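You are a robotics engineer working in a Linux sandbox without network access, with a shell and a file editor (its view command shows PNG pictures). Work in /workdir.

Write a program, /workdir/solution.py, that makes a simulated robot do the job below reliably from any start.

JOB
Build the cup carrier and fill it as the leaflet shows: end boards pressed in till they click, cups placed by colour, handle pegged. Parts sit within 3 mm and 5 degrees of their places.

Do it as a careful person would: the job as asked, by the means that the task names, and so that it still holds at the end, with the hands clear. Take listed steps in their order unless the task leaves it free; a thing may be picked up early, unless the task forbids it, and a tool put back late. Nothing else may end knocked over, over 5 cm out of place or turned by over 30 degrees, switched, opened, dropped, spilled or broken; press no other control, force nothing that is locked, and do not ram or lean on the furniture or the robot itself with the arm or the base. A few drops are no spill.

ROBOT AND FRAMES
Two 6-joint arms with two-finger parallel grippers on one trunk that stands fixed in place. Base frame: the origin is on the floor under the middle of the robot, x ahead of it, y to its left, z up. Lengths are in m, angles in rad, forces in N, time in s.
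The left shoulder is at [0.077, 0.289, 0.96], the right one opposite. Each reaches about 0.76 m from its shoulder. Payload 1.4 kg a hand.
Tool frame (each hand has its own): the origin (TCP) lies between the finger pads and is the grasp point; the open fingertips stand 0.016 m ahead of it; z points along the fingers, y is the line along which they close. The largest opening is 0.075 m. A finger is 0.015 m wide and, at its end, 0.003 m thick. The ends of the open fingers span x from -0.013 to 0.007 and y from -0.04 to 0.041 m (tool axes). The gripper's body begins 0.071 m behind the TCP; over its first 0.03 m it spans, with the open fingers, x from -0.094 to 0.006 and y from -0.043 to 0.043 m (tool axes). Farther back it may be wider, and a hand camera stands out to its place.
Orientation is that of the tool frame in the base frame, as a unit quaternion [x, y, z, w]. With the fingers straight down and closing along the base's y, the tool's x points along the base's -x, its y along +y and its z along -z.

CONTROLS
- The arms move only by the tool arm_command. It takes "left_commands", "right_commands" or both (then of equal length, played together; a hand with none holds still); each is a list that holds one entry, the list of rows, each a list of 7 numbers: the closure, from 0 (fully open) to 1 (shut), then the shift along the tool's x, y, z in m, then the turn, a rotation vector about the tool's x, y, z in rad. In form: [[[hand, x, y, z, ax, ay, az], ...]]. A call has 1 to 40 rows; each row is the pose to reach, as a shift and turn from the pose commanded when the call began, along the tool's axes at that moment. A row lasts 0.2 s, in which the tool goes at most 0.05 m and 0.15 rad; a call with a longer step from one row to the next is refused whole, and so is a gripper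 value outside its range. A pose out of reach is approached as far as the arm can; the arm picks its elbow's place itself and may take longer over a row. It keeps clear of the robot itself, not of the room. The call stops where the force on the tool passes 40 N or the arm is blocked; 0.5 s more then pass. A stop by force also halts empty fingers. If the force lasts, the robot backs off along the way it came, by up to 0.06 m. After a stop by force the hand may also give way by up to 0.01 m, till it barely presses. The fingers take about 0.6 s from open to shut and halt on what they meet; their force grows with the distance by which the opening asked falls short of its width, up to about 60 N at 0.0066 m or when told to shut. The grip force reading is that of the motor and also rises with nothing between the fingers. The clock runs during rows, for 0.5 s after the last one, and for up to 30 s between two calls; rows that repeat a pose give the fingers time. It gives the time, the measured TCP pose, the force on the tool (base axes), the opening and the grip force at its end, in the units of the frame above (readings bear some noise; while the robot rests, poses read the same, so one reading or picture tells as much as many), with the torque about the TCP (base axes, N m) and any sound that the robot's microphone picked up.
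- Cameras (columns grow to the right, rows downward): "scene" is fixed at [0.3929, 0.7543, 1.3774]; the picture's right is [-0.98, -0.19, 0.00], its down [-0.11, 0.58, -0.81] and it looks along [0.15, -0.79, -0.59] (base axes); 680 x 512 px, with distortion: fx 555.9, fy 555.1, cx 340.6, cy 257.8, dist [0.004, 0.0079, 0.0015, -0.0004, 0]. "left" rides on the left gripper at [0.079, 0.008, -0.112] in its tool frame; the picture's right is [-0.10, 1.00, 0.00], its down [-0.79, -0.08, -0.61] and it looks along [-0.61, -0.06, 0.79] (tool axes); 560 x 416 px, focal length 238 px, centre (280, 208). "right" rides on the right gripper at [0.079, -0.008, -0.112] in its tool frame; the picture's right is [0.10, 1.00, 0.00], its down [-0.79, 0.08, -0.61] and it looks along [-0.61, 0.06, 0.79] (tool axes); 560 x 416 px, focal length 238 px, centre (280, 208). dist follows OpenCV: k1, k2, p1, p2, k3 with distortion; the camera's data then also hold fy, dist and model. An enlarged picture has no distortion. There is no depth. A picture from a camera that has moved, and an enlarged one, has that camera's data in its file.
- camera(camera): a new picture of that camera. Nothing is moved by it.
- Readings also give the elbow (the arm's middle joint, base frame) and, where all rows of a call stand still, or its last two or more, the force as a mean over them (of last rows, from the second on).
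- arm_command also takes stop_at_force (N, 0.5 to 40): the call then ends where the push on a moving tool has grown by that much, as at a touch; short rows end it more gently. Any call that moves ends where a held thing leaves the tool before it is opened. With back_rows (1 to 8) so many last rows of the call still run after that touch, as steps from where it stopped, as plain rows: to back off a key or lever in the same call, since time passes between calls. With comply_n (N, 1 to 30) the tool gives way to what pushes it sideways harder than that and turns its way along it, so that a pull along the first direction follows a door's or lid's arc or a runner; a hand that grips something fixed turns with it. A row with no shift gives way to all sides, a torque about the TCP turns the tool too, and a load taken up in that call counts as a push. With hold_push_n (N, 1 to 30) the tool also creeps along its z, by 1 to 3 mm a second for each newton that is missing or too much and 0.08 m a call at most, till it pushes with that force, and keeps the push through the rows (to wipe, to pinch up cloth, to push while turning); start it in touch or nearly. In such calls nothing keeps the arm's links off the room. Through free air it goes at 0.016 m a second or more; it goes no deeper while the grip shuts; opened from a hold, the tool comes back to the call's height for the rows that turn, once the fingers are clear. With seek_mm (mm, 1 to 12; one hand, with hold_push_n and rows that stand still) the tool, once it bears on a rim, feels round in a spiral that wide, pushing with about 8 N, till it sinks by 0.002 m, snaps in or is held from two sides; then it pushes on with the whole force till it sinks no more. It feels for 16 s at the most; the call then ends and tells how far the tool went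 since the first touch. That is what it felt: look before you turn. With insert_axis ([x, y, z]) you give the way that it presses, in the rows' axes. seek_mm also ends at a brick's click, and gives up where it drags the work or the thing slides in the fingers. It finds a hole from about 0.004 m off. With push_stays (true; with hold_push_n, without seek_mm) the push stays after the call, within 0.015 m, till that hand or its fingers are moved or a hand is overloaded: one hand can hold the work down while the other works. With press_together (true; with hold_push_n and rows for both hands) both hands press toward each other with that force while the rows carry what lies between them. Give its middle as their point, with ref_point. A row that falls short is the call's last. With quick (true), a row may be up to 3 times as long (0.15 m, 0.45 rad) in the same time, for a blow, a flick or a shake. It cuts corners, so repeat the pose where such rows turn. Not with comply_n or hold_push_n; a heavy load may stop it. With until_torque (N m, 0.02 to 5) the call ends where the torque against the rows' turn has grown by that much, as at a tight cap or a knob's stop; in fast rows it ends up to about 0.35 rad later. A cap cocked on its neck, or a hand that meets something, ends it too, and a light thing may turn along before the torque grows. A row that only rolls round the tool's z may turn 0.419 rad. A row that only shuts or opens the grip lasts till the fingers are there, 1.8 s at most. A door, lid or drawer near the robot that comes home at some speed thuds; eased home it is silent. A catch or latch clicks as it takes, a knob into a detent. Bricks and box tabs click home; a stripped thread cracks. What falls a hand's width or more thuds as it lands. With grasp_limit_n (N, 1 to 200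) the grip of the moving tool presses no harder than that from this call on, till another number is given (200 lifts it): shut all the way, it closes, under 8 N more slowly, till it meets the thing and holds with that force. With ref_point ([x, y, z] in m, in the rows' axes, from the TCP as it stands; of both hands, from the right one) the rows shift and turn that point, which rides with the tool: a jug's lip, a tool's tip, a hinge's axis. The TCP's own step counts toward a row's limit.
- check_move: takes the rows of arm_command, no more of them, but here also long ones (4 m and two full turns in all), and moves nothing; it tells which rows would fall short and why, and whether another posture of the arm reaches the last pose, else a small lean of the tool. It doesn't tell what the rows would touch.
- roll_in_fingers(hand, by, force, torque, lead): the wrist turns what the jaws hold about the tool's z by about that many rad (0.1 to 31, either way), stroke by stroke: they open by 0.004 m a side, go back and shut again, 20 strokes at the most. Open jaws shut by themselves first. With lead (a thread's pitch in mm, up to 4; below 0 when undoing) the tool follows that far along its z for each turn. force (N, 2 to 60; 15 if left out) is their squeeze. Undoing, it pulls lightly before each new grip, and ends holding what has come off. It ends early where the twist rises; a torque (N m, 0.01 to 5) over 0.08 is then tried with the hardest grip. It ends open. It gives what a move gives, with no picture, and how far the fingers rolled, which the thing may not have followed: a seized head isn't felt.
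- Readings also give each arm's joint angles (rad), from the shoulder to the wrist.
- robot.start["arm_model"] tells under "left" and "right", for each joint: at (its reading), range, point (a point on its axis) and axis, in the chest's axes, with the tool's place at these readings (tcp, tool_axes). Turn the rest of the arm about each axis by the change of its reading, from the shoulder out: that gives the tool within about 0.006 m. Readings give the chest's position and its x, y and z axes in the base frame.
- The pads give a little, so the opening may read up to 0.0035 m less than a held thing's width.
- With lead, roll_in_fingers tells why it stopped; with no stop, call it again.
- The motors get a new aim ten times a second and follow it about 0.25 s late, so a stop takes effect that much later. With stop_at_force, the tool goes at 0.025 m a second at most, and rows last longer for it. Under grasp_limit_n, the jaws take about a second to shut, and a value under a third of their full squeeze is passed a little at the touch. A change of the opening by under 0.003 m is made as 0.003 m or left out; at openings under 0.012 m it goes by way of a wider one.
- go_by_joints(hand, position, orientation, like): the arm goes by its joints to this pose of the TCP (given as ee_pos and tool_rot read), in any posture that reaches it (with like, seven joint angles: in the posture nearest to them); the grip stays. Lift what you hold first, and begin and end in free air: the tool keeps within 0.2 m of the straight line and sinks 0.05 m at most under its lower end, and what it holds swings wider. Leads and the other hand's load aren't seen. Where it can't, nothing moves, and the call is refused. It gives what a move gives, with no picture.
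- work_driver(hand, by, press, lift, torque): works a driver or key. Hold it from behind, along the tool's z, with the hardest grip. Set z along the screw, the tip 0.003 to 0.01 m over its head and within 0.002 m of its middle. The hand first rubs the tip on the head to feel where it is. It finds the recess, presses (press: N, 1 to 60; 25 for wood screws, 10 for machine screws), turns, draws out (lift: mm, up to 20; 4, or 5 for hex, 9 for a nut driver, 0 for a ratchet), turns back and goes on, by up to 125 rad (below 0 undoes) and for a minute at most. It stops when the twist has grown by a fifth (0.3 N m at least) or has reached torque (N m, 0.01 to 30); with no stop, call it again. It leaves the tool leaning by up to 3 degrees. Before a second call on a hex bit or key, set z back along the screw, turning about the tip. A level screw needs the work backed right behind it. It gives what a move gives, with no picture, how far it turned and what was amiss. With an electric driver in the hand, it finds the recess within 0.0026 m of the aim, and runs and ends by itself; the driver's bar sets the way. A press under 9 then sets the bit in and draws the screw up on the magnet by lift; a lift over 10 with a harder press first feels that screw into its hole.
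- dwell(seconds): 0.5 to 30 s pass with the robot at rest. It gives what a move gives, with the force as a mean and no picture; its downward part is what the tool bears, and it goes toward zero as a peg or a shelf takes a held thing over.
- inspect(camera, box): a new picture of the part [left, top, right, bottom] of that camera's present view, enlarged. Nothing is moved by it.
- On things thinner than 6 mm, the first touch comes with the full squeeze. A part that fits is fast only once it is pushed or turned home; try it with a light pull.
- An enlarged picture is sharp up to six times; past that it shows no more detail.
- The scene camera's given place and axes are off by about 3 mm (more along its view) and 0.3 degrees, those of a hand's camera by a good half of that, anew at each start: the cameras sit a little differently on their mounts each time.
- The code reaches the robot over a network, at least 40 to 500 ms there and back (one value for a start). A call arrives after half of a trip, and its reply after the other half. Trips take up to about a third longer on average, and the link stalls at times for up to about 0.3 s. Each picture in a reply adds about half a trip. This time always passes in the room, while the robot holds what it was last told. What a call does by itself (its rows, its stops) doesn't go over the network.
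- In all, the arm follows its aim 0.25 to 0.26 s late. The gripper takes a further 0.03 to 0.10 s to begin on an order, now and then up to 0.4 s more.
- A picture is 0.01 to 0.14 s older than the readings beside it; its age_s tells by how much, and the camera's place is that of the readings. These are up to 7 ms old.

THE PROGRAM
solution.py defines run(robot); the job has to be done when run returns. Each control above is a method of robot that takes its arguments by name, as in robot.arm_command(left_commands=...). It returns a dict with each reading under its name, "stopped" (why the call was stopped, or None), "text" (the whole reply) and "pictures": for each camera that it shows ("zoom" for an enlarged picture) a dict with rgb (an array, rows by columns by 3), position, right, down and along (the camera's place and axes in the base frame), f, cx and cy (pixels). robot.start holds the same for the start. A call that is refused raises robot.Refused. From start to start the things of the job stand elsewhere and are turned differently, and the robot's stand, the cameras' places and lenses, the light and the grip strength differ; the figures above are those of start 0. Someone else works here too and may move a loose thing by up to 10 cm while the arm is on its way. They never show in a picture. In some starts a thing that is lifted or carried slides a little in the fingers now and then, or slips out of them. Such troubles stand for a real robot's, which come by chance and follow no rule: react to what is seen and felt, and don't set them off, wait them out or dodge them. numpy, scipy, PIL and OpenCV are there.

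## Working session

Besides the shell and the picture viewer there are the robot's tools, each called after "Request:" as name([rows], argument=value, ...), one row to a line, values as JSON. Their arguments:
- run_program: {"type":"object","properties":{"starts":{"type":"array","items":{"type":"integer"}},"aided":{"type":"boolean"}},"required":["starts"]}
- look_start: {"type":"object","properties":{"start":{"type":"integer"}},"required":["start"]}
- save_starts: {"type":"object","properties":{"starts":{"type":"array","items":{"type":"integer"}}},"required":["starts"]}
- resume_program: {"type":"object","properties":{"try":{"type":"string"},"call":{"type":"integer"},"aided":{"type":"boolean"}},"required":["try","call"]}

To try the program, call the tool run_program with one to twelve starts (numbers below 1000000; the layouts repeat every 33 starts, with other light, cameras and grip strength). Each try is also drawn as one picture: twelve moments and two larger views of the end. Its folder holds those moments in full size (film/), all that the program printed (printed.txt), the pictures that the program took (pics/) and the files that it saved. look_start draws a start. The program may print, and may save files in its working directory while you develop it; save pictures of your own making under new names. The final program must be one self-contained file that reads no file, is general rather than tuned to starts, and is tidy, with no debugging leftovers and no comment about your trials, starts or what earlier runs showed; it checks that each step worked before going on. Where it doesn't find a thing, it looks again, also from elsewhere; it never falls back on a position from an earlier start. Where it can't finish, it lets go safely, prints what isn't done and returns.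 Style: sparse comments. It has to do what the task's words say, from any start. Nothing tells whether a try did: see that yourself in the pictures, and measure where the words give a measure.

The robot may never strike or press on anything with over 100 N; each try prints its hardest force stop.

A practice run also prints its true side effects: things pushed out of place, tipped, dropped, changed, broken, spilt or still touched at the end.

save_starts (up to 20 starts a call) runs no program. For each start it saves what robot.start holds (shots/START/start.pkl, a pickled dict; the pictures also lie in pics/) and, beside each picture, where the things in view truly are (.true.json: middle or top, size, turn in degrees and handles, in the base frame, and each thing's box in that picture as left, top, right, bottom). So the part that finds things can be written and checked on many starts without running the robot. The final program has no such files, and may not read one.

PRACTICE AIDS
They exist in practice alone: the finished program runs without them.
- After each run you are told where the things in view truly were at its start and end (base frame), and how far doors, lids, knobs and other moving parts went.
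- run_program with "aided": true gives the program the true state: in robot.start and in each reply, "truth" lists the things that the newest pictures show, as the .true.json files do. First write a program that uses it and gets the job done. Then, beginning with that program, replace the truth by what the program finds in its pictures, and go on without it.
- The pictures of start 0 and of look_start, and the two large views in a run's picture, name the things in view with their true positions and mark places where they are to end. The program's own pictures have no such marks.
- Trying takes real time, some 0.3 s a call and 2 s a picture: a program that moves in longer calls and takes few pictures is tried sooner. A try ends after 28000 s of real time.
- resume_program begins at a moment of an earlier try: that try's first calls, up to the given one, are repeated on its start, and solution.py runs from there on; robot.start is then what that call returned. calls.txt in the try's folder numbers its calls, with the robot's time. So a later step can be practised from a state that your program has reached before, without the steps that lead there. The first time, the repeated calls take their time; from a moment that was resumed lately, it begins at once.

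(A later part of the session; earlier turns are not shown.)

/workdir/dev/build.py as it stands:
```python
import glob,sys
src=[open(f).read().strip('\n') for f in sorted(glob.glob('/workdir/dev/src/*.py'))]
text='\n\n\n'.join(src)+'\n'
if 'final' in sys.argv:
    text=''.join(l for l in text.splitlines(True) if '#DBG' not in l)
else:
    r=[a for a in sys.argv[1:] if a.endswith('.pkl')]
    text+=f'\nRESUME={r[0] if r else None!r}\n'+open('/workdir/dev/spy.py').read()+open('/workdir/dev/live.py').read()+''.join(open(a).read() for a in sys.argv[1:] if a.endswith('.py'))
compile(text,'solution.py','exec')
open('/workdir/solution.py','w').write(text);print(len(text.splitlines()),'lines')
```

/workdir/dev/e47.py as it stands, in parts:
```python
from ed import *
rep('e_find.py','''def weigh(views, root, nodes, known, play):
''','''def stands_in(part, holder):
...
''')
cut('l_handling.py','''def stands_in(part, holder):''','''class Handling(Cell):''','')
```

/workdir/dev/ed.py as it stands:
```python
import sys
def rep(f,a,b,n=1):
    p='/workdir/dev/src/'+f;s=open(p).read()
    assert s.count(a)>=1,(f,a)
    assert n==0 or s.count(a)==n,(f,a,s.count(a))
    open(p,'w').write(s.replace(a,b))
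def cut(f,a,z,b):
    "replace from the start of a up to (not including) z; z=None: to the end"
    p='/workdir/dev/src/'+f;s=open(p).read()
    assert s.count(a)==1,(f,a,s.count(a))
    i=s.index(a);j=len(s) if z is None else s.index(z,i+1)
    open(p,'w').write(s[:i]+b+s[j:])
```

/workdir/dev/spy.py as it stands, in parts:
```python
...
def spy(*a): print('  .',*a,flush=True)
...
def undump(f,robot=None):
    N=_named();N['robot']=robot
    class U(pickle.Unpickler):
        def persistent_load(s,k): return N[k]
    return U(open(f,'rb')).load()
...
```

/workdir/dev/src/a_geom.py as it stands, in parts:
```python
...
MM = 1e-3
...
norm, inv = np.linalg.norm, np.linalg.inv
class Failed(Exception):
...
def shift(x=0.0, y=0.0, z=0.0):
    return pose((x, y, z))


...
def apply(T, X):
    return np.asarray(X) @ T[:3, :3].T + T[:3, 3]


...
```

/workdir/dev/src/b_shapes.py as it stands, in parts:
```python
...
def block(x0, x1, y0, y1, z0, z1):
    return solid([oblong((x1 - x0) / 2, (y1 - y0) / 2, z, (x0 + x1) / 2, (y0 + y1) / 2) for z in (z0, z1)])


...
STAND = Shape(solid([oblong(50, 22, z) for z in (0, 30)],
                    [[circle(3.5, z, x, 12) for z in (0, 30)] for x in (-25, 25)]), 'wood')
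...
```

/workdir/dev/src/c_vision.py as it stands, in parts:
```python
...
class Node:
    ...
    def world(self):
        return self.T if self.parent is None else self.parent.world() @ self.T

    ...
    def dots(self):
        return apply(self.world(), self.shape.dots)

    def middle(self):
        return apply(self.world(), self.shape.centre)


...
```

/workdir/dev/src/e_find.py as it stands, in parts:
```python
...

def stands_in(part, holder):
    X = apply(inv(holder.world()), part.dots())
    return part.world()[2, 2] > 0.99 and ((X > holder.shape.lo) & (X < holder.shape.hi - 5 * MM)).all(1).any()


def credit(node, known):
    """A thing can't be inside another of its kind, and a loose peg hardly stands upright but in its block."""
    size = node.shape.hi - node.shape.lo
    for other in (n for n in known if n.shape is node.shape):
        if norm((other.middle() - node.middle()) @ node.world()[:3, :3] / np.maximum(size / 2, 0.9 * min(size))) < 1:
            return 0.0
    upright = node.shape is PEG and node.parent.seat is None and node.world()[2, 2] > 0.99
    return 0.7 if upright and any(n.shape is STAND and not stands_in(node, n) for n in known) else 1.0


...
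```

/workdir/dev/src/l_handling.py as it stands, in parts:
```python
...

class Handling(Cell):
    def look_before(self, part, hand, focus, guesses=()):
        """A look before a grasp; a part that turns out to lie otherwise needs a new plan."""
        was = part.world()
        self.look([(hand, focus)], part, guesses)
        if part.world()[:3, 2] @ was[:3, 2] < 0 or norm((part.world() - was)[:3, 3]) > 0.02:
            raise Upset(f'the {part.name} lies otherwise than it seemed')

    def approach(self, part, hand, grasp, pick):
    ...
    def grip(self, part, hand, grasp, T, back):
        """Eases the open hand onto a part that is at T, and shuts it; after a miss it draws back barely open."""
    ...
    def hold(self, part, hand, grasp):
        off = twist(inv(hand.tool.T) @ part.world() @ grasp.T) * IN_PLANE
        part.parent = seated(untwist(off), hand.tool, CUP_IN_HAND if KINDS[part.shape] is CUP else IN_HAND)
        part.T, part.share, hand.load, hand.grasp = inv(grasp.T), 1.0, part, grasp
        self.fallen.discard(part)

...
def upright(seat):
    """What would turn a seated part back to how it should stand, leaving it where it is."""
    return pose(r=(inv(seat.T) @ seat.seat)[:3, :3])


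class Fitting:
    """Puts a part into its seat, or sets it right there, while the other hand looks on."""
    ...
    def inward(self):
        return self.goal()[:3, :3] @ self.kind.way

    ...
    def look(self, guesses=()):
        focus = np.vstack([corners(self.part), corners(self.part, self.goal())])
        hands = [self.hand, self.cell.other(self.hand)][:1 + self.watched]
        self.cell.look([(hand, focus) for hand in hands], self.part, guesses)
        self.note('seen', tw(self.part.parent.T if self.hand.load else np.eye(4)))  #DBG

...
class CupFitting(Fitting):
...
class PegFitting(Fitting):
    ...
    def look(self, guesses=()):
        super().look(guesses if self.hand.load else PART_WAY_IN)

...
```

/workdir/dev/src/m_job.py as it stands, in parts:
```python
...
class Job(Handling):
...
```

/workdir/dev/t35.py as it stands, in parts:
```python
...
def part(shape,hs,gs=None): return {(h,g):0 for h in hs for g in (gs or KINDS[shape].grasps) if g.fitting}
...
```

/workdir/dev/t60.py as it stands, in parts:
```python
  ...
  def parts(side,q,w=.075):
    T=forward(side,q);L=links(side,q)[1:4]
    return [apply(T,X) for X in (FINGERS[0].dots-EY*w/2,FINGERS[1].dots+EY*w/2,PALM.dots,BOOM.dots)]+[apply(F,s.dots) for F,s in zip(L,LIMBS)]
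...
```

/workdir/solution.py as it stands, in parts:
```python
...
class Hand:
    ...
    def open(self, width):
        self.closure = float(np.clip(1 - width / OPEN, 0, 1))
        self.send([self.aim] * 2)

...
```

```bash
cd /workdir/dev; cat > e48.py <<'E'
from ed import *
cut('e_find.py','''def stands_in(part, holder):''','''def credit(''','')
rep('l_handling.py','''class Handling(Cell):''','''def stands_in(part, holder):
    X = apply(inv(holder.world()), part.dots())
    return part.world()[2, 2] > 0.99 and ((X > holder.shape.lo) & (X < holder.shape.hi - 5 * MM)).all(1).any()


class Handling(Cell):''')
rep('e_find.py','''hardly stands upright but in its block.''','''hardly stands upright away from its block.''')
rep('e_find.py','''    return 0.7 if upright and any(n.shape is STAND and not stands_in(node, n) for n in known) else 1.0
''','''    blocks = [n for n in known if n.shape is STAND and upright]
    return 0.7 if any(norm(block.dots() - node.middle(), axis=1).min() > 0.02 for block in blocks) else 1.0
''')
E
python e48.py; diff <(sed -n 1,30p bak/src_047/l_handling.py) <(sed -n 1,30p src/l_handling.py); python unused.py | tail -4; cat > t138.py <<'E'
from dbg import *
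for r in sorted(glob.glob('../runs/04[0367]_*')):
    c=sorted(glob.glob(r+'/ck00*.pkl'))
    if not c: continue
    job,_=undump(c[0])
    bad=[(n.name,credit(n,[k for k in job.things if k is not n])) for n in job.things]
    print(r[8:],[b for b in bad if b[1]<1],end='; ')
job,_=undump('../runs/047_start169/ck0751.pkl');print([credit(n,[k for k in job.things if k is not n]) for n in job.things])
job,_=undump('../runs/047_start169/ck0787.pkl') if glob.glob('../runs/047_start169/ck0787.pkl') else undump(sorted(glob.glob('../runs/047_start169/look0790.pkl'))[0])[:2];print([credit(n,[k for k in job.things if k is not n]) for n in job.pegs])
E
python t138.py; cd ../runs; n=$(grep -n "UPSET the left arm was stopped" 047_start193/log.txt | head -1 | cut -d: -f1); sed -n "$((n-8)),$((n+6))p" 047_start193/log.txt | cut -c1-230
```

```text
bias 2071 {'depth'}
bring_home 2281 {'goes'}
attrs set()
undefined set()
040_start110 []; 040_start111 []; 040_start112 []; 040_start113 []; 040_start114 []; 040_start115 []; 040_start116 []; 040_start117 []; 040_start118 []; 040_start119 []; 040_start121 []; 040_start129 []; 043_start122 []; 043_start123 []; 043_start124 []; 043_start125 []; 043_start126 []; 043_start127 []; 043_start128 []; 043_start130 []; 043_start131 []; 043_start132 []; 043_start133 []; 043_start134 []; 046_start147 []; 046_start148 []; 046_start149 []; 046_start150 []; 046_start151 []; 046_start152 []; 046_start153 []; 046_start154 []; 046_start155 []; 046_start156 []; 046_start157 []; 046_start158 []; 047_start169 []; 047_start176 []; 047_start181 []; 047_start182 []; 047_start183 []; 047_start184 []; 047_start187 []; 047_start188 []; 047_start189 []; 047_start191 []; 047_start193 []; 047_start196 []; [1.0, 1.0, 1.0, 1.0, 1.0, 1.0, 1.0, 1.0, 1.0, 1.0, 1.0, 1.0, 1.0, 1.0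, 1.0, 1.0, 1.0, 1.0, 0.7, 1.0]
[0.0, 0.0]
877 1594s look [1.7] [0.83] 3 [-2.3 -2.1  2.1  0.  -0.1  0. ] [1.23, 1.24, 1.24] 0.83 [0.83]
879 1596s look [4.0] [0.85] 0 [ 1.   0.4 -0.9 -0.   0.  -0. ] [1.27, 1.27, 1.27] 0.85 [0.85]
880 1598s at [ 0.7  1.2 -0.  -0.1 -0.1  0. ]
881 1600s shut 0.0125 [ 0.7  0.9 -0.2 -0.3  0.1 -0.1]
882 1603s travel right [1, 2, 0]
884 1611s watch 1.6 1269 [ 0.1953 -0.1161 -0.1044]
884 1611s travel left [3, 2, 5]
886 1618s    reply left left hand out of reach, approached as far as the arm can: row 13 (row 13: joint 4 at its end (1 is at the shoulder); short by 0.01 m and 0.035 rad)
886 1618s UPSET the left arm was stopped: joint 4 at its end (1 is at the shoulder)
886 1618s checkpoint
886 1618s PLAN peg right True 5.6 [-10.    0.   24.7   0.  122.    0. ] None 0.004640687373059486 [ 0.9005  0.6702  1.6054 -0.12    1.5225  0.0377]
886 1618s travel right [1, 2, 1]
889 1623s watch 1.4 1107 [ 0.1262 -0.1626 -0.1419]
889 1623s travel left [0, 2, 4]
894 1633s look [1.9, 2.9] [0.81, 0.85] 32 [ 7.7  4.6 -1.  -0.4 -0.   0.4] [-6.3 -0.1 -2.3  0.4 -0.1 -0.6] [0.75, 1.01, 1.24, 1.23] 0.83 [0.79, 0.86]
```

```bash
cd /workdir/dev; cat > exp46.py <<'E'

_n=[0]
_sits=Fitting.sits
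def sits(self):
    if isinstance(self,CupFitting) and not self.hand.load and _n[0]<3 and not getattr(self,'did',0): return False
    return _sits(self)
Fitting.sits=sits
_ga=CupFitting.grip_again
def ga(self):
    if _n[0]<3 and not getattr(self,'did',0):
        off=(4.5,13,0)[_n[0]];_n[0]+=1;self.did=1;spy('INJECT',off)
        if off:
            T=self.part.world()@upright(self.seat)@shift(y=off*MM)
            self.cell.grip(self.part,self.hand,self.grasp,T,-self.inward())
            self.cell.hold(self.part,self.hand,self.grasp);self.part.share=0;self.look();return
    _ga(self);spy('opening was',self.hand.closure)
CupFitting.grip_again=ga
_adv=Job.advance
def adv(self,parts):
    if parts[0] is self.bar: raise Failed('enough')
    return _adv(self,parts)
Job.advance=adv
E
python build.py /workdir/runs/047_start196/ck0404.pkl exp46.py
```

```text
3102 lines
```

Request:
resume_program(try="047_start196", call=404, aided=true)

```text
start 196: the program ran to its end; ended at 1244 s after 297 calls; force stops 0; side effects: none; picture: runs/048_start196/film.png
truly, at the start (base frame, m): carrier base middle [0.47, 0.044, 0.737], turned 13.0 degrees; long slat middle [0.526, 0.281, 0.761], turned -6.0 degrees; long slat middle [0.522, 0.246, 0.761], turned -6.0 degrees; long slat middle [0.518, 0.21, 0.761], turned -6.0 degrees; cross slat middle [0.535, 0.353, 0.757], turned -96.0 degrees; cross slat middle [0.531, 0.317, 0.757], turned -96.0 degrees; tall tea cup middle [0.347, -0.148, 0.766], turned 157.0 degrees; tall tea cup middle [0.362, -0.245, 0.766], turned 37.0 degrees; tall tea cup middle [0.333, -0.344, 0.766], turned 66.0 degrees; tall tea cup middle [0.572, -0.147, 0.766], turned 145.0 degrees; tall tea cup middle [0.454, -0.156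, 0.766], turned -8.0 degrees; tall tea cup middle [0.505, -0.268, 0.766], turned -153.0 degrees; handle bar middle [0.595, -0.321, 0.738], turned -92.0 degrees; handle peg middle [0.377, -0.472, 0.737], turned 123.0 degrees; handle peg middle [0.452, -0.464, 0.737], turned -113.0 degrees; end board middle [0.543, 0.424, 0.805], turned -96.0 degrees
truly, at the end (base frame, m): carrier base middle [0.386, 0.029, 0.737], turned -77.0 degrees; long slat middle [0.386, 0.03, 0.761], turned -76.0 degrees; long slat middle [0.326, 0.015, 0.761], turned -77.0 degrees; long slat middle [0.446, 0.044, 0.761], turned -76.0 degrees; cross slat middle [0.393, -0.001, 0.765], turned -77.0 degrees; cross slat middle [0.379, 0.059, 0.765], turned -77.0 degrees; tall tea cup middle [0.43, -0.024, 0.78], turned -79.0 degrees; tall tea cup middle [0.341, 0.082, 0.78], turned 81.0 degrees; tall tea cup middle [0.356, 0.022, 0.78], turned 166.0 degrees; tall tea cup middle [0.417, 0.037, 0.78], turned -172.0 degrees; tall tea cup middle [0.402, 0.098, 0.78], turned 92.0 degrees; tall tea cup middle [0.37, -0.037, 0.78], turned -52.0 degrees; handle bar middle [0.584, -0.32, 0.738], turned -98.0 degrees; handle peg middle [0.377, -0.472, 0.737], turned 123.0 degrees; handle peg middle [0.452, -0.464, 0.737], turned -113.0 degrees; end board middle [0.364, 0.119, 0.806], turned -76.0 degrees
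the left arm was stopped: joint 4 at its end (1 is at the shoulder)
the green cup was missed
giving up: enough
not put in: handle bar, peg, peg
```

```bash
cd /workdir/runs; grep -n "INJECT" -A 8 048_start196/log.txt | grep -v "travel\|checkpoint" | cut -c1-170; grep -n "review\|UPSET" 048_start196/log.txt | cut -c1-300; grep -n "stopped: joint" -B 4 048_start196/log.txt | cut -c1-220
```

```text
32:442 824s INJECT 4.5
33-445 829s at [-2.  -0.1 -1.8  0.2 -0.2 -0.2]
34-446 832s shut 0.048 [-1.4  0.1 -1.   0.1 -0.2 -0.2]
35-448 832s look [2.4, 3.3] [0.73, 0.7] 23 [ 1.2 -1.3  0.1  0.1  0.2  0.1] [ 0.7  0.4 -0.5 -0.1 -0.  -0.1] [1.05, 1.05, 1.05] 0.67 [0.66, 0.71]
36-448 832s      seen [ 0.7  1.3  0.3 -0.6  0.3 -0.1] [ 0.1 -0.3  3.5] [-0.2 -0.5  0.9  0.3  0.2 -0.2]
37-449 834s      again [ 0.4  1.2  0.1  0.1 -0.1  0. ] [0.4 0.7 0.8]
38-450 835s      again [-0.1  0.9  0.1  0.1 -0.  -0. ] [-0.7 -0.5 -0.3]
39-451 836s      again [-0.7  0.4 -0.1  0.1  0.  -0.1] [-1.1 -1.7 -0.6]
40-452 837s      again [-0.5  1.9  0.2  0.2  0.1  0. ] [-1.1 -1.  -0.3]
--
76:497 914s INJECT 13
77-500 920s at [-1.4  0.2 -2.4 -0.  -0.3 -0. ]
78-501 924s shut 0.0058 [1.  1.  2.  0.  0.1 0.1]
79-504 929s UPSET the green cup was missed
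81-504 929s PLAN blue cup right True 6.7 [ -4.5   0.   72.9   0.  146.    0. ] 0.03 0.005498595215511117 [ 0.756   0.9613  1.058   0.8779  0.9579 -1.2855]
83-509 944s look [1.7] [0.81] 5 [ 1.7  0.6  0.1 -0.2  0.2  0.3] [1.2, 1.2, 1.2] 0.78 [0.78]
84-511 945s look [2.5] [0.81] 3 [-0.8 -0.1  0.7 -0.3  0.1  0.1] [1.2, 1.2, 1.2] 0.78 [0.78]
--
107:540 1001s INJECT 0
108-544 1008s at [-1.9 -0.2 -1.2 -0.1 -0.   0.1]
109-545 1010s shut 0.0474 [ 0.8 -0.1  2.   0.1 -0.1  0.1]
110-547 1010s look [2.4, 4.0] [0.7, 0.85] 27 [ 1.9  0.1 -0.2 -0.1  0.2  0.1] [ 0.5 -0.3 -0.7  0.  -0.   0. ] [1.11, 1.11, 1.11] 0.68 [0.66, 0.75]
111-547 1010s      seen [ 0.3  0.4 -0.2  0.5  0.4 -0.2] [0.7 1.6 1.7] [-4.2 -0.3 -0.8 -0.2  0.3  0.2]
112-547 1010s opening was 1.0
113-549 1010s look [2.5, 3.9] [0.7, 0.85] 25 [ 0.  -0.1  0.   0.   0.   0. ] [ 0.1 -0.2  0.1 -0.  -0.  -0. ] [1.1, 1.1, 1.11] 0.68 [0.65, 0.78]
114-549 1010s      seen [ 0.3  0.4 -0.3  0.5  0.5 -0.2] [0.7 1.6 1.7] [-4.2 -0.3 -0.8 -0.2  0.4  0.2]
115-554 1017s look [2.6, 3.9] [0.72, 0.84] 18 [-1.9 -0.   0.6  0.  -0.1 -0.2] [-0.8  0.6  0.8  0.  -0.   0.1] [1.12, 1.12, 1.12] 0.67 [0.63, 0.75]
13:419 791s UPSET the left arm was stopped: joint 4 at its end (1 is at the shoulder)
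79:504 929s UPSET the green cup was missed
209:664 1191s review [('long slat', 0.3), ('long slat', 0.4), ('long slat', 0.3), ('cross slat', 0.1), ('cross slat', 0.2), ('end board', 0.7), ('end board', 0.7), ('green cup', 0.5), ('green cup', 4.0), ('blue cup', 1.9), ('blue cup', 1.2), ('white cup', 0.8), ('white cup', 0.8)]
240:699 1232s review [('long slat', 0.5), ('long slat', 0.3), ('long slat', 0.5), ('cross slat', 0.2), ('cross slat', 0.2), ('end board', 0.6), ('end board', 0.6), ('green cup', 0.4), ('green cup', 1.5), ('blue cup', 1.3), ('blue cup', 1.1), ('white cup', 0.6), ('white cup', 0.7)]
9-414 769s travel right [1, 2, 5]
10-417 781s watch 2.2 1031 [ 0.264  -0.0612 -0.1288]
11-417 781s travel left [5, 2, 5]
12-419 791s    reply left left hand out of reach, approached as far as the arm can: row 15 (row 15: joint 4 at its end (1 is at the shoulder); short by 0.01 m and 0.017 rad)
13:419 791s UPSET the left arm was stopped: joint 4 at its end (1 is at the shoulder)
```

```bash
cd /workdir/dev; python unused.py | tail -4; rm -rf bak/src_049; cp -r src bak/src_049; python build.py final; cp ../solution.py bak/final_049.py; grep -c "spy\|DBG\|pickle\|open(.*['\"]r\|truth" ../solution.py; grep -n "#" ../solution.py | grep -v "# -----" | cut -c1-160; awk 'length>120' ../solution.py | wc -l; md5sum ../solution.py
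```

```text
bias 2071 {'depth'}
bring_home 2281 {'goes'}
attrs set()
undefined set()
2938 lines
0
263:# The finger, in tool axes: (height over the TCP, its back edge in x, its thickness).
278:# The stages of a fit, in pixels: how far it looks for an edge, its blur, and its first and last tolerance.
903:# How far an arm may be off: its shoulder's pose, its joint readings, its camera's pose.
1172:# The ways in which a thing may rest: its pose over its foot, the level that shows best (mm), its period in yaw.
1387:BLIND = 5.5  # the cost of a grasp whose own camera doesn't see the part go in
1425:# The leaflet: where the parts go on the base, and the pegs on the bar.
0
61661dad0712d99123cfa77a7a63b14f  ../solution.py
```

Request:
run_program(starts=[200,201,202,203,204,205,206,207,208,209,210,211])

```text
start 200: the program ran to its end; ended at 1680 s after 890 calls; force stops 0; side effects: none; picture: runs/049_start200/film.png
truly, at the start (base frame, m): carrier base middle [0.465, 0.016, 0.737], turned -1.0 degrees; long slat middle [0.45, 0.268, 0.761], turned -32.0 degrees; long slat middle [0.431, 0.238, 0.761], turned -32.0 degrees; long slat middle [0.412, 0.208, 0.761], turned -32.0 degrees; cross slat middle [0.489, 0.329, 0.757], turned -122.0 degrees; cross slat middle [0.47, 0.299, 0.757], turned -122.0 degrees; tall tea cup middle [0.376, -0.133, 0.766], turned 67.0 degrees; tall tea cup middle [0.44, -0.297, 0.766], turned -127.0 degrees; tall tea cup middle [0.304, -0.221, 0.766], turned -29.0 degrees; tall tea cup middle [0.615, -0.135, 0.766], turned 18.0 degrees; tall tea cup middle [0.485, -0.156, 0.766], turned -154.0 degrees; tall tea cup middle [0.524, -0.274, 0.766], turned -10.0 degrees; handle bar middle [0.711, -0.251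, 0.738], turned -178.0 degrees; handle peg middle [0.391, -0.443, 0.737], turned -105.0 degrees; handle peg middle [0.543, -0.381, 0.737], turned 47.0 degrees; end board middle [0.528, 0.39, 0.805], turned -122.0 degrees
truly, at the end (base frame, m): carrier base middle [0.534, 0.108, 0.737], turned 43.0 degrees; long slat middle [0.533, 0.108, 0.761], turned 43.0 degrees; long slat middle [0.576, 0.062, 0.761], turned 43.0 degrees; long slat middle [0.491, 0.153, 0.761], turned 43.0 degrees; cross slat middle [0.556, 0.129, 0.765], turned 43.0 degrees; cross slat middle [0.51, 0.086, 0.765], turned 43.0 degrees; tall tea cup middle [0.557, 0.173, 0.78], turned 139.0 degrees; tall tea cup middle [0.511, 0.043, 0.78], turned -84.0 degrees; tall tea cup middle [0.555, 0.087, 0.78], turned 4.0 degrees; tall tea cup middle [0.511, 0.129, 0.78], turned 90.0 degrees; tall tea cup middle [0.467, 0.088, 0.78], turned -157.0 degrees; tall tea cup middle [0.601, 0.128, 0.78], turned 62.0 degrees; handle bar middle [0.535, 0.109, 0.857], turned -137.0 degrees; handle peg middle [0.456, 0.036, 0.866], turned 121.0 degrees; handle peg middle [0.613, 0.182, 0.866], turned 57.0 degrees; end board middle [0.466, 0.044, 0.806], turned -137.0 degrees
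the green cup slipped out of the right hand
the green cup slipped out of the right hand
the peg slipped out of the right hand
the carrier is built, filled and pegged

start 201: the program ran to its end; ended at 2080 s after 956 calls; force stops 0; side effects: none; picture: runs/049_start201/film.png
truly, at the start (base frame, m): carrier base middle [0.516, -0.051, 0.737], turned 10.0 degrees; long slat middle [0.558, 0.167, 0.761], turned 6.0 degrees; long slat middle [0.562, 0.131, 0.761], turned 6.0 degrees; long slat middle [0.566, 0.095, 0.761], turned 6.0 degrees; cross slat middle [0.55, 0.238, 0.757], turned -84.0 degrees; cross slat middle [0.554, 0.202, 0.757], turned -84.0 degrees; tall tea cup middle [0.385, -0.239, 0.766], turned 88.0 degrees; tall tea cup middle [0.484, -0.401, 0.766], turned -164.0 degrees; tall tea cup middle [0.396, -0.409, 0.766], turned -87.0 degrees; tall tea cup middle [0.599, -0.354, 0.766], turned 173.0 degrees; tall tea cup middle [0.395, -0.327, 0.766], turned -160.0 degrees; tall tea cup middle [0.601, -0.498, 0.766], turned 121.0 degrees; handle bar middle [0.697, -0.208, 0.738], turned 98.0 degrees; handle peg middle [0.355, -0.539, 0.761], turned -121.0 degrees; handle peg middle [0.501, -0.474, 0.737], turned 151.0 degrees; end board middle [0.542, 0.31, 0.805], turned -84.0 degrees
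truly, at the end (base frame, m): carrier base middle [0.409, -0.006, 0.737], turned -95.0 degrees; long slat middle [0.47, -0.012, 0.761], turned -95.0 degrees; long slat middle [0.347, -0.001, 0.761], turned -95.0 degrees; long slat middle [0.409, -0.006, 0.761], turned -95.0 degrees; cross slat middle [0.406, -0.037, 0.765], turned -95.0 degrees; cross slat middle [0.411, 0.025, 0.765], turned -95.0 degrees; tall tea cup middle [0.384, 0.059, 0.78], turned 141.0 degrees; tall tea cup middle [0.435, -0.07, 0.78], turned -79.0 degrees; tall tea cup middle [0.379, -0.002, 0.78], turned -1.0 degrees; tall tea cup middle [0.44, -0.008, 0.78], turned -146.0 degrees; tall tea cup middle [0.373, -0.065, 0.78], turned -101.0 degrees; tall tea cup middle [0.444, 0.053, 0.78], turned -110.0 degrees; handle bar middle [0.409, -0.007, 0.857], turned -96.0 degrees; handle peg middle [0.398, -0.113, 0.866], turned -6.0 degrees; handle peg middle [0.419, 0.1, 0.866], turned 25.0 degrees; end board middle [0.417, 0.087, 0.806], turned -95.0 degrees
the long slat slid in the fingers
the peg is not where it was
the carrier is built, filled and pegged

start 202: the program ran to its end; ended at 1637 s after 954 calls; force stops 0; side effects: none; picture: runs/049_start202/film.png
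truly, at the start (base frame, m): carrier base middle [0.519, -0.022, 0.737], turned -100.0 degrees; long slat middle [0.571, 0.231, 0.761], turned -8.0 degrees; long slat middle [0.566, 0.195, 0.761], turned -8.0 degrees; long slat middle [0.561, 0.16, 0.761], turned -8.0 degrees; cross slat middle [0.581, 0.302, 0.757], turned -98.0 degrees; cross slat middle [0.576, 0.267, 0.757], turned -98.0 degrees; tall tea cup middle [0.377, -0.341, 0.766], turned 107.0 degrees; tall tea cup middle [0.386, -0.225, 0.766], turned 175.0 degrees; tall tea cup middle [0.353, -0.435, 0.766], turned -164.0 degrees; tall tea cup middle [0.561, -0.216, 0.766], turned 10.0 degrees; tall tea cup middle [0.481, -0.212, 0.766], turned 6.0 degrees; tall tea cup middle [0.536, -0.32, 0.766], turned 159.0 degrees; handle bar middle [0.693, -0.349, 0.738], turned -90.0 degrees; handle peg middle [0.44, -0.509, 0.737], turned -133.0 degrees; handle peg middle [0.487, -0.434, 0.761], turned -3.0 degrees; end board middle [0.59, 0.374, 0.805], turned -98.0 degrees
truly, at the end (base frame, m): carrier base middle [0.414, 0.013, 0.737], turned -99.0 degrees; long slat middle [0.352, 0.022, 0.761], turned -99.0 degrees; long slat middle [0.475, 0.004, 0.761], turned -99.0 degrees; long slat middle [0.413, 0.013, 0.761], turned -99.0 degrees; cross slat middle [0.409, -0.018, 0.765], turned -98.0 degrees; cross slat middle [0.418, 0.044, 0.765], turned -99.0 degrees; tall tea cup middle [0.435, -0.052, 0.78], turned 173.0 degrees; tall tea cup middle [0.393, 0.081, 0.78], turned -150.0 degrees; tall tea cup middle [0.384, 0.017, 0.78], turned -69.0 degrees; tall tea cup middle [0.445, 0.01, 0.78], turned 47.0 degrees; tall tea cup middle [0.374, -0.043, 0.78], turned 86.0 degrees; tall tea cup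 middle [0.452, 0.07, 0.78], turned -94.0 degrees; handle bar middle [0.413, 0.011, 0.857], turned -99.0 degrees; handle peg middle [0.429, 0.117, 0.866], turned -1.0 degrees; handle peg middle [0.397, -0.094, 0.866], turned 93.0 degrees; end board middle [0.4, -0.079, 0.806], turned -98.0 degrees
the carrier is built, filled and pegged

start 203: the program ran to its end; ended at 1415 s after 841 calls; force stops 0; side effects: none; picture: runs/049_start203/film.png
truly, at the start (base frame, m): carrier base middle [0.543, 0.094, 0.737], turned 87.0 degrees; long slat middle [0.483, 0.329, 0.761], turned 12.0 degrees; long slat middle [0.49, 0.294, 0.761], turned 12.0 degrees; long slat middle [0.498, 0.259, 0.761], turned 12.0 degrees; cross slat middle [0.467, 0.399, 0.757], turned -78.0 degrees; cross slat middle [0.475, 0.364, 0.757], turned -78.0 degrees; tall tea cup middle [0.368, -0.149, 0.766], turned -37.0 degrees; tall tea cup middle [0.448, -0.218, 0.766], turned -3.0 degrees; tall tea cup middle [0.402, -0.329, 0.766], turned 159.0 degrees; tall tea cup middle [0.588, -0.135, 0.766], turned 55.0 degrees; tall tea cup middle [0.504, -0.097, 0.766], turned -128.0 degrees; tall tea cup middle [0.566, -0.231, 0.766], turned 34.0 degrees; handle bar middle [0.478, -0.43, 0.738], turned -177.0 degrees; handle peg middle [0.478, -0.31, 0.761], turned -2.0 degrees; handle peg middle [0.602, -0.355, 0.737], turned 26.0 degrees; end board middle [0.451, 0.47, 0.805], turned -78.0 degrees
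truly, at the end (base frame, m): carrier base middle [0.432, 0.084, 0.737], turned 73.0 degrees; long slat middle [0.372, 0.102, 0.761], turned -107.0 degrees; long slat middle [0.432, 0.084, 0.761], turned -107.0 degrees; long slat middle [0.491, 0.066, 0.761], turned -107.0 degrees; cross slat middle [0.423, 0.054, 0.765], turned -107.0 degrees; cross slat middle [0.44, 0.113, 0.765], turned -107.0 degrees; tall tea cup middle [0.419, 0.152, 0.78], turned -11.0 degrees; tall tea cup middle [0.443, 0.016, 0.78], turned 38.0 degrees; tall tea cup middle [0.403, 0.092, 0.78], turned -174.0 degrees; tall tea cup middle [0.461, 0.075, 0.78], turned 82.0 degrees; tall tea cup middle [0.478, 0.134, 0.78], turned -59.0 degrees; tall tea cup middle [0.385, 0.035, 0.78], turned 122.0 degrees; handle bar middle [0.432, 0.085, 0.857], turned -107.0 degrees; handle peg middle [0.401, -0.016, 0.866], turned 68.0 degrees; handle peg middle [0.464, 0.187, 0.866], turned 114.0 degrees; end board middle [0.405, -0.005, 0.806], turned -107.0 degrees
the carrier is built, filled and pegged

start 204: the program ran to its end; ended at 1980 s after 1051 calls; force stops 0; side effects: none; picture: runs/049_start204/film.png
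truly, at the start (base frame, m): carrier base middle [0.466, 0.046, 0.737], turned -32.0 degrees; long slat middle [0.397, 0.288, 0.761], turned 9.0 degrees; long slat middle [0.403, 0.253, 0.761], turned 9.0 degrees; long slat middle [0.408, 0.217, 0.761], turned 9.0 degrees; cross slat middle [0.387, 0.359, 0.757], turned -81.0 degrees; cross slat middle [0.392, 0.324, 0.757], turned -81.0 degrees; tall tea cup middle [0.319, -0.123, 0.766], turned -9.0 degrees; tall tea cup middle [0.433, -0.28, 0.766], turned -20.0 degrees; tall tea cup middle [0.346, -0.211, 0.766], turned -30.0 degrees; tall tea cup middle [0.549, -0.213, 0.766], turned -5.0 degrees; tall tea cup middle [0.434, -0.202, 0.766], turned 88.0 degrees; tall tea cup middle [0.56, -0.39, 0.766], turned -103.0 degrees; handle bar middle [0.617, -0.304, 0.738], turned -90.0 degrees; handle peg middle [0.313, -0.337, 0.737], turned 168.0 degrees; handle peg middle [0.487, -0.45, 0.737], turned -55.0 degrees; end board middle [0.376, 0.431, 0.805], turned -81.0 degrees
truly, at the end (base frame, m): carrier base middle [0.408, 0.005, 0.737], turned -76.0 degrees; long slat middle [0.408, 0.004, 0.761], turned -76.0 degrees; long slat middle [0.348, -0.01, 0.761], turned -76.0 degrees; long slat middle [0.468, 0.019, 0.761], turned -76.0 degrees; cross slat middle [0.415, -0.026, 0.765], turned -76.0 degrees; cross slat middle [0.4, 0.035, 0.765], turned -76.0 degrees; tall tea cup middle [0.363, 0.058, 0.78], turned 2.0 degrees; tall tea cup middle [0.452, -0.047, 0.78], turned 65.0 degrees; tall tea cup middle [0.379, -0.001, 0.78], turned 41.0 degrees; tall tea cup middle [0.439, 0.012, 0.78], turned 33.0 degrees; tall tea cup middle [0.425, 0.073, 0.78], turned -45.0 degrees; tall tea cup middle [0.392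, -0.063, 0.78], turned -132.0 degrees; handle bar middle [0.408, 0.005, 0.857], turned 103.0 degrees; handle peg middle [0.432, -0.098, 0.866], turned -161.0 degrees; handle peg middle [0.383, 0.109, 0.866], turned 174.0 degrees; end board middle [0.43, -0.086, 0.806], turned 104.0 degrees
the cross slat slipped out of the left hand
the blue cup slipped out of the right hand
the blue cup is not where it was
the handle bar slipped out of the left hand
the carrier is built, filled and pegged

start 205: the program ran to its end; ended at 1621 s after 806 calls; force stops 0; side effects: none; picture: runs/049_start205/film.png
truly, at the start (base frame, m): carrier base middle [0.473, -0.019, 0.737], turned 97.0 degrees; long slat middle [0.453, 0.28, 0.761], turned 18.0 degrees; long slat middle [0.464, 0.245, 0.761], turned 18.0 degrees; long slat middle [0.475, 0.211, 0.761], turned 18.0 degrees; cross slat middle [0.431, 0.348, 0.757], turned -72.0 degrees; cross slat middle [0.442, 0.314, 0.757], turned -72.0 degrees; tall tea cup middle [0.333, -0.156, 0.766], turned 19.0 degrees; tall tea cup middle [0.376, -0.232, 0.766], turned 14.0 degrees; tall tea cup middle [0.284, -0.269, 0.766], turned -158.0 degrees; tall tea cup middle [0.537, -0.205, 0.766], turned 12.0 degrees; tall tea cup middle [0.468, -0.21, 0.766], turned -1.0 degrees; tall tea cup middle [0.512, -0.295, 0.766], turned 30.0 degrees; handle bar middle [0.71, -0.327, 0.738], turned -15.0 degrees; handle peg middle [0.392, -0.33, 0.737], turned 163.0 degrees; handle peg middle [0.44, -0.422, 0.761], turned 4.0 degrees; end board middle [0.408, 0.417, 0.805], turned -72.0 degrees
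truly, at the end (base frame, m): carrier base middle [0.377, 0.007, 0.737], turned 81.0 degrees; long slat middle [0.316, 0.017, 0.761], turned -99.0 degrees; long slat middle [0.438, -0.002, 0.761], turned -99.0 degrees; long slat middle [0.377, 0.007, 0.761], turned -99.0 degrees; cross slat middle [0.372, -0.024, 0.765], turned -99.0 degrees; cross slat middle [0.382, 0.038, 0.765], turned -99.0 degrees; tall tea cup middle [0.356, 0.075, 0.78], turned 9.0 degrees; tall tea cup middle [0.398, -0.057, 0.78], turned 108.0 degrees; tall tea cup middle [0.409, 0.003, 0.78], turned 176.0 degrees; tall tea cup middle [0.347, 0.012, 0.78], turned 63.0 degrees; tall tea cup middle [0.336, -0.048, 0.78], turned 94.0 degrees; tall tea cup middle [0.418, 0.064, 0.78], turned 138.0 degrees; handle bar middle [0.377, 0.008, 0.857], turned 81.0 degrees; handle peg middle [0.394, 0.114, 0.866], turned 166.0 degrees; handle peg middle [0.36, -0.097, 0.866], turned 94.0 degrees; end board middle [0.363, -0.085, 0.806], turned -99.0 degrees
the cross slat slid in the fingers
the end board slid in the fingers
the carrier is built, filled and pegged

start 206: the program ran to its end; ended at 1766 s after 884 calls; force stops 0; side effects: none; picture: runs/049_start206/film.png
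truly, at the start (base frame, m): carrier base middle [0.472, 0.02, 0.737], turned -163.0 degrees; long slat middle [0.475, 0.246, 0.761], turned -13.0 degrees; long slat middle [0.467, 0.211, 0.761], turned -13.0 degrees; long slat middle [0.459, 0.176, 0.761], turned -13.0 degrees; cross slat middle [0.49, 0.316, 0.757], turned -103.0 degrees; cross slat middle [0.482, 0.281, 0.757], turned -103.0 degrees; tall tea cup middle [0.314, -0.148, 0.766], turned 70.0 degrees; tall tea cup middle [0.365, -0.255, 0.766], turned -71.0 degrees; tall tea cup middle [0.285, -0.269, 0.766], turned -104.0 degrees; tall tea cup middle [0.554, -0.191, 0.766], turned -88.0 degrees; tall tea cup middle [0.481, -0.21, 0.766], turned 10.0 degrees; tall tea cup middle [0.532, -0.365, 0.766], turned 175.0 degrees; handle bar middle [0.602, -0.292, 0.738], turned -90.0 degrees; handle peg middle [0.306, -0.326, 0.737], turned -102.0 degrees; handle peg middle [0.383, -0.412, 0.761], turned 10.0 degrees; end board middle [0.506, 0.386, 0.805], turned -103.0 degrees
truly, at the end (base frame, m): carrier base middle [0.387, 0.014, 0.737], turned 107.0 degrees; long slat middle [0.387, 0.015, 0.761], turned -73.0 degrees; long slat middle [0.328, -0.004, 0.761], turned -73.0 degrees; long slat middle [0.446, 0.033, 0.761], turned -73.0 degrees; cross slat middle [0.396, -0.015, 0.765], turned -73.0 degrees; cross slat middle [0.378, 0.044, 0.765], turned -73.0 degrees; tall tea cup middle [0.34, 0.065, 0.78], turned 101.0 degrees; tall tea cup middle [0.436, -0.035, 0.78], turned 32.0 degrees; tall tea cup middle [0.418, 0.025, 0.78], turned -98.0 degrees; tall tea cup middle [0.358, 0.007, 0.78], turned -11.0 degrees; tall tea cup middle [0.399, 0.083, 0.78], turned -61.0 degrees; tall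 tea cup middle [0.375, -0.055, 0.78], turned -45.0 degrees; handle bar middle [0.386, 0.015, 0.857], turned -73.0 degrees; handle peg middle [0.354, 0.118, 0.866], turned -171.0 degrees; handle peg middle [0.418, -0.087, 0.866], turned 132.0 degrees; end board middle [0.36, 0.103, 0.806], turned 107.0 degrees
the handle bar slipped out of the right hand
the carrier is built, filled and pegged

start 207: the program ran to its end; ended at 1501 s after 837 calls; force stops 0; side effects: none; picture: runs/049_start207/film.png
truly, at the start (base frame, m): carrier base middle [0.416, 0.021, 0.737], turned -11.0 degrees; long slat middle [0.483, 0.302, 0.761], turned 32.0 degrees; long slat middle [0.502, 0.271, 0.761], turned 32.0 degrees; long slat middle [0.521, 0.241, 0.761], turned 32.0 degrees; cross slat middle [0.445, 0.363, 0.757], turned -58.0 degrees; cross slat middle [0.464, 0.332, 0.757], turned -58.0 degrees; tall tea cup middle [0.258, -0.141, 0.766], turned -138.0 degrees; tall tea cup middle [0.358, -0.274, 0.766], turned 27.0 degrees; tall tea cup middle [0.261, -0.338, 0.766], turned 94.0 degrees; tall tea cup middle [0.458, -0.193, 0.766], turned 123.0 degrees; tall tea cup middle [0.352, -0.145, 0.766], turned -12.0 degrees; tall tea cup middle [0.518, -0.305, 0.766], turned -41.0 degrees; handle bar middle [0.388, -0.459, 0.738], turned 2.0 degrees; handle peg middle [0.439, -0.323, 0.737], turned -71.0 degrees; handle peg middle [0.492, -0.419, 0.737], turned -125.0 degrees; end board middle [0.407, 0.424, 0.805], turned -58.0 degrees
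truly, at the end (base frame, m): carrier base middle [0.376, 0.037, 0.737], turned -85.0 degrees; long slat middle [0.438, 0.042, 0.761], turned -85.0 degrees; long slat middle [0.314, 0.032, 0.761], turned -85.0 degrees; long slat middle [0.376, 0.037, 0.761], turned -85.0 degrees; cross slat middle [0.378, 0.006, 0.765], turned -85.0 degrees; cross slat middle [0.373, 0.068, 0.765], turned -85.0 degrees; tall tea cup middle [0.34, 0.095, 0.78], turned 107.0 degrees; tall tea cup middle [0.413, -0.021, 0.78], turned 91.0 degrees; tall tea cup middle [0.408, 0.04, 0.78], turned -156.0 degrees; tall tea cup middle [0.345, 0.035, 0.78], turned -173.0 degrees; tall tea cup middle [0.35, -0.028, 0.78], turned 82.0 degrees; tall tea cup middle [0.404, 0.101, 0.78], turned 71.0 degrees; handle bar middle [0.376, 0.038, 0.857], turned 95.0 degrees; handle peg middle [0.385, -0.068, 0.866], turned -164.0 degrees; handle peg middle [0.367, 0.145, 0.866], turned -96.0 degrees; end board middle [0.384, -0.056, 0.806], turned -85.0 degrees
the carrier is built, filled and pegged

start 208: the program ran to its end; ended at 1602 s after 940 calls; force stops 0; side effects: none; picture: runs/049_start208/film.png
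truly, at the start (base frame, m): carrier base middle [0.466, -0.018, 0.737], turned -79.0 degrees; long slat middle [0.491, 0.27, 0.761], turned -19.0 degrees; long slat middle [0.479, 0.236, 0.761], turned -19.0 degrees; long slat middle [0.467, 0.202, 0.761], turned -19.0 degrees; cross slat middle [0.515, 0.338, 0.757], turned -109.0 degrees; cross slat middle [0.503, 0.304, 0.757], turned -109.0 degrees; tall tea cup middle [0.366, -0.201, 0.766], turned 55.0 degrees; tall tea cup middle [0.465, -0.317, 0.766], turned 10.0 degrees; tall tea cup middle [0.33, -0.318, 0.766], turned 26.0 degrees; tall tea cup middle [0.526, -0.221, 0.766], turned 5.0 degrees; tall tea cup middle [0.455, -0.229, 0.766], turned -2.0 degrees; tall tea cup middle [0.636, -0.21, 0.766], turned 14.0 degrees; handle bar middle [0.577, -0.289, 0.738], turned 90.0 degrees; handle peg middle [0.508, -0.453, 0.737], turned 143.0 degrees; handle peg middle [0.307, -0.429, 0.737], turned 112.0 degrees; end board middle [0.539, 0.406, 0.805], turned -109.0 degrees
truly, at the end (base frame, m): carrier base middle [0.4, 0.017, 0.737], turned -109.0 degrees; long slat middle [0.459, -0.002, 0.761], turned -109.0 degrees; long slat middle [0.4, 0.017, 0.761], turned -109.0 degrees; long slat middle [0.342, 0.037, 0.761], turned -109.0 degrees; cross slat middle [0.39, -0.013, 0.765], turned -108.0 degrees; cross slat middle [0.41, 0.047, 0.765], turned -109.0 degrees; tall tea cup middle [0.409, -0.051, 0.78], turned 82.0 degrees; tall tea cup middle [0.391, 0.086, 0.78], turned 51.0 degrees; tall tea cup middle [0.431, 0.008, 0.78], turned 52.0 degrees; tall tea cup middle [0.373, 0.027, 0.78], turned 47.0 degrees; tall tea cup middle [0.352, -0.03, 0.78], turned 61.0 degrees; tall tea cup middle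 [0.451, 0.066, 0.78], turned 100.0 degrees; handle bar middle [0.4, 0.017, 0.857], turned -109.0 degrees; handle peg middle [0.364, -0.084, 0.866], turned 150.0 degrees; handle peg middle [0.435, 0.117, 0.866], turned 125.0 degrees; end board middle [0.43, 0.105, 0.806], turned 71.0 degrees
the blue cup is not where it was
the carrier is built, filled and pegged

start 209: the program ran to its end; ended at 1670 s after 935 calls; force stops 0; side effects: none; picture: runs/049_start209/film.png
truly, at the start (base frame, m): carrier base middle [0.517, -0.059, 0.737], turned 180.0 degrees; long slat middle [0.533, 0.206, 0.761], turned -29.0 degrees; long slat middle [0.515, 0.175, 0.761], turned -29.0 degrees; long slat middle [0.498, 0.143, 0.761], turned -29.0 degrees; cross slat middle [0.568, 0.269, 0.757], turned -119.0 degrees; cross slat middle [0.55, 0.238, 0.757], turned -119.0 degrees; tall tea cup middle [0.286, -0.206, 0.766], turned -104.0 degrees; tall tea cup middle [0.467, -0.351, 0.766], turned -34.0 degrees; tall tea cup middle [0.336, -0.304, 0.766], turned 147.0 degrees; tall tea cup middle [0.529, -0.202, 0.766], turned -158.0 degrees; tall tea cup middle [0.437, -0.193, 0.766], turned 138.0 degrees; tall tea cup middle [0.558, -0.312, 0.766], turned 140.0 degrees; handle bar middle [0.644, -0.288, 0.738], turned -82.0 degrees; handle peg middle [0.45, -0.294, 0.737], turned 93.0 degrees; handle peg middle [0.562, -0.394, 0.737], turned -142.0 degrees; end board middle [0.602, 0.332, 0.805], turned -119.0 degrees
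truly, at the end (base frame, m): carrier base middle [0.395, -0.004, 0.737], turned 104.0 degrees; long slat middle [0.395, -0.004, 0.761], turned -76.0 degrees; long slat middle [0.335, -0.019, 0.761], turned -76.0 degrees; long slat middle [0.455, 0.012, 0.761], turned -76.0 degrees; cross slat middle [0.402, -0.033, 0.765], turned -76.0 degrees; cross slat middle [0.387, 0.027, 0.765], turned -76.0 degrees; tall tea cup middle [0.439, -0.055, 0.78], turned -31.0 degrees; tall tea cup middle [0.349, 0.048, 0.78], turned 39.0 degrees; tall tea cup middle [0.364, -0.011, 0.78], turned -153.0 degrees; tall tea cup middle [0.425, 0.005, 0.78], turned -115.0 degrees; tall tea cup middle [0.411, 0.065, 0.78], turned 76.0 degrees; tall tea cup middle [0.38, -0.071, 0.78], turned 109.0 degrees; handle bar middle [0.394, -0.002, 0.857], turned -76.0 degrees; handle peg middle [0.368, 0.102, 0.866], turned 160.0 degrees; handle peg middle [0.42, -0.106, 0.866], turned -167.0 degrees; end board middle [0.372, 0.087, 0.806], turned -76.0 degrees
the carrier is built, filled and pegged

start 210: the program ran to its end; ended at 1705 s after 761 calls; force stops 0; side effects: none; picture: runs/049_start210/film.png
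truly, at the start (base frame, m): carrier base middle [0.421, -0.002, 0.737], turned 97.0 degrees; long slat middle [0.424, 0.287, 0.761], turned 7.0 degrees; long slat middle [0.428, 0.251, 0.761], turned 7.0 degrees; long slat middle [0.432, 0.215, 0.761], turned 7.0 degrees; cross slat middle [0.415, 0.358, 0.757], turned -83.0 degrees; cross slat middle [0.419, 0.323, 0.757], turned -83.0 degrees; tall tea cup middle [0.273, -0.196, 0.766], turned 102.0 degrees; tall tea cup middle [0.376, -0.262, 0.766], turned -148.0 degrees; tall tea cup middle [0.251, -0.276, 0.766], turned 5.0 degrees; tall tea cup middle [0.503, -0.203, 0.766], turned -6.0 degrees; tall tea cup middle [0.392, -0.179, 0.766], turned -83.0 degrees; tall tea cup middle [0.559, -0.311, 0.766], turned -34.0 degrees; handle bar middle [0.561, 0.037, 0.738], turned 84.0 degrees; handle peg middle [0.439, -0.369, 0.737], turned -45.0 degrees; handle peg middle [0.342, -0.395, 0.761], turned 107.0 degrees; end board middle [0.406, 0.43, 0.805], turned -83.0 degrees
truly, at the end (base frame, m): carrier base middle [0.421, -0.002, 0.737], turned 97.0 degrees; long slat middle [0.359, -0.009, 0.761], turned -83.0 degrees; long slat middle [0.421, -0.002, 0.761], turned -83.0 degrees; long slat middle [0.482, 0.005, 0.761], turned -83.0 degrees; cross slat middle [0.424, -0.032, 0.765], turned -84.0 degrees; cross slat middle [0.417, 0.029, 0.765], turned -83.0 degrees; tall tea cup middle [0.459, -0.058, 0.78], turned 125.0 degrees; tall tea cup middle [0.384, 0.057, 0.78], turned -112.0 degrees; tall tea cup middle [0.452, 0.002, 0.78], turned -18.0 degrees; tall tea cup middle [0.391, -0.005, 0.78], turned 60.0 degrees; tall tea cup middle [0.397, -0.066, 0.78], turned 91.0 degrees; tall tea cup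 middle [0.445, 0.064, 0.78], turned 80.0 degrees; handle bar middle [0.421, -0.002, 0.857], turned 96.0 degrees; handle peg middle [0.409, 0.105, 0.866], turned 166.0 degrees; handle peg middle [0.433, -0.108, 0.866], turned 67.0 degrees; end board middle [0.41, 0.091, 0.806], turned 97.0 degrees
the cross slat slid in the fingers
the carrier is built, filled and pegged

start 211: the program ran to its end; ended at 1503 s after 827 calls; force stops 0; side effects: none; picture: runs/049_start211/film.png
truly, at the start (base frame, m): carrier base middle [0.463, 0.048, 0.737], turned -35.0 degrees; long slat middle [0.476, 0.286, 0.761], turned -3.0 degrees; long slat middle [0.474, 0.25, 0.761], turned -3.0 degrees; long slat middle [0.472, 0.214, 0.761], turned -3.0 degrees; cross slat middle [0.48, 0.358, 0.757], turned -93.0 degrees; cross slat middle [0.478, 0.322, 0.757], turned -93.0 degrees; tall tea cup middle [0.411, -0.141, 0.766], turned -10.0 degrees; tall tea cup middle [0.461, -0.233, 0.766], turned 46.0 degrees; tall tea cup middle [0.364, -0.269, 0.766], turned 67.0 degrees; tall tea cup middle [0.557, -0.158, 0.766], turned -4.0 degrees; tall tea cup middle [0.49, -0.152, 0.766], turned 2.0 degrees; tall tea cup middle [0.663, -0.252, 0.766], turned -87.0 degrees; handle bar middle [0.66, 0.006, 0.738], turned -91.0 degrees; handle peg middle [0.538, -0.426, 0.737], turned 167.0 degrees; handle peg middle [0.624, -0.202, 0.737], turned -91.0 degrees; end board middle [0.485, 0.43, 0.805], turned -93.0 degrees
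truly, at the end (base frame, m): carrier base middle [0.407, 0.032, 0.737], turned -94.0 degrees; long slat middle [0.407, 0.032, 0.761], turned -94.0 degrees; long slat middle [0.345, 0.036, 0.761], turned -94.0 degrees; long slat middle [0.469, 0.028, 0.761], turned -94.0 degrees; cross slat middle [0.405, 0.001, 0.765], turned -94.0 degrees; cross slat middle [0.409, 0.063, 0.765], turned -94.0 degrees; tall tea cup middle [0.434, -0.031, 0.78], turned 93.0 degrees; tall tea cup middle [0.381, 0.097, 0.78], turned 102.0 degrees; tall tea cup middle [0.439, 0.03, 0.78], turned 107.0 degrees; tall tea cup middle [0.376, 0.035, 0.78], turned 50.0 degrees; tall tea cup middle [0.374, -0.027, 0.78], turned 86.0 degrees; tall tea cup middle [0.441, 0.093, 0.78], turned 14.0 degrees; handle bar middle [0.407, 0.032, 0.857], turned -94.0 degrees; handle peg middle [0.413, 0.138, 0.866], turned 8.0 degrees; handle peg middle [0.4, -0.074, 0.866], turned -159.0 degrees; end board middle [0.413, 0.125, 0.806], turned 86.0 degrees
the carrier is built, filled and pegged
```

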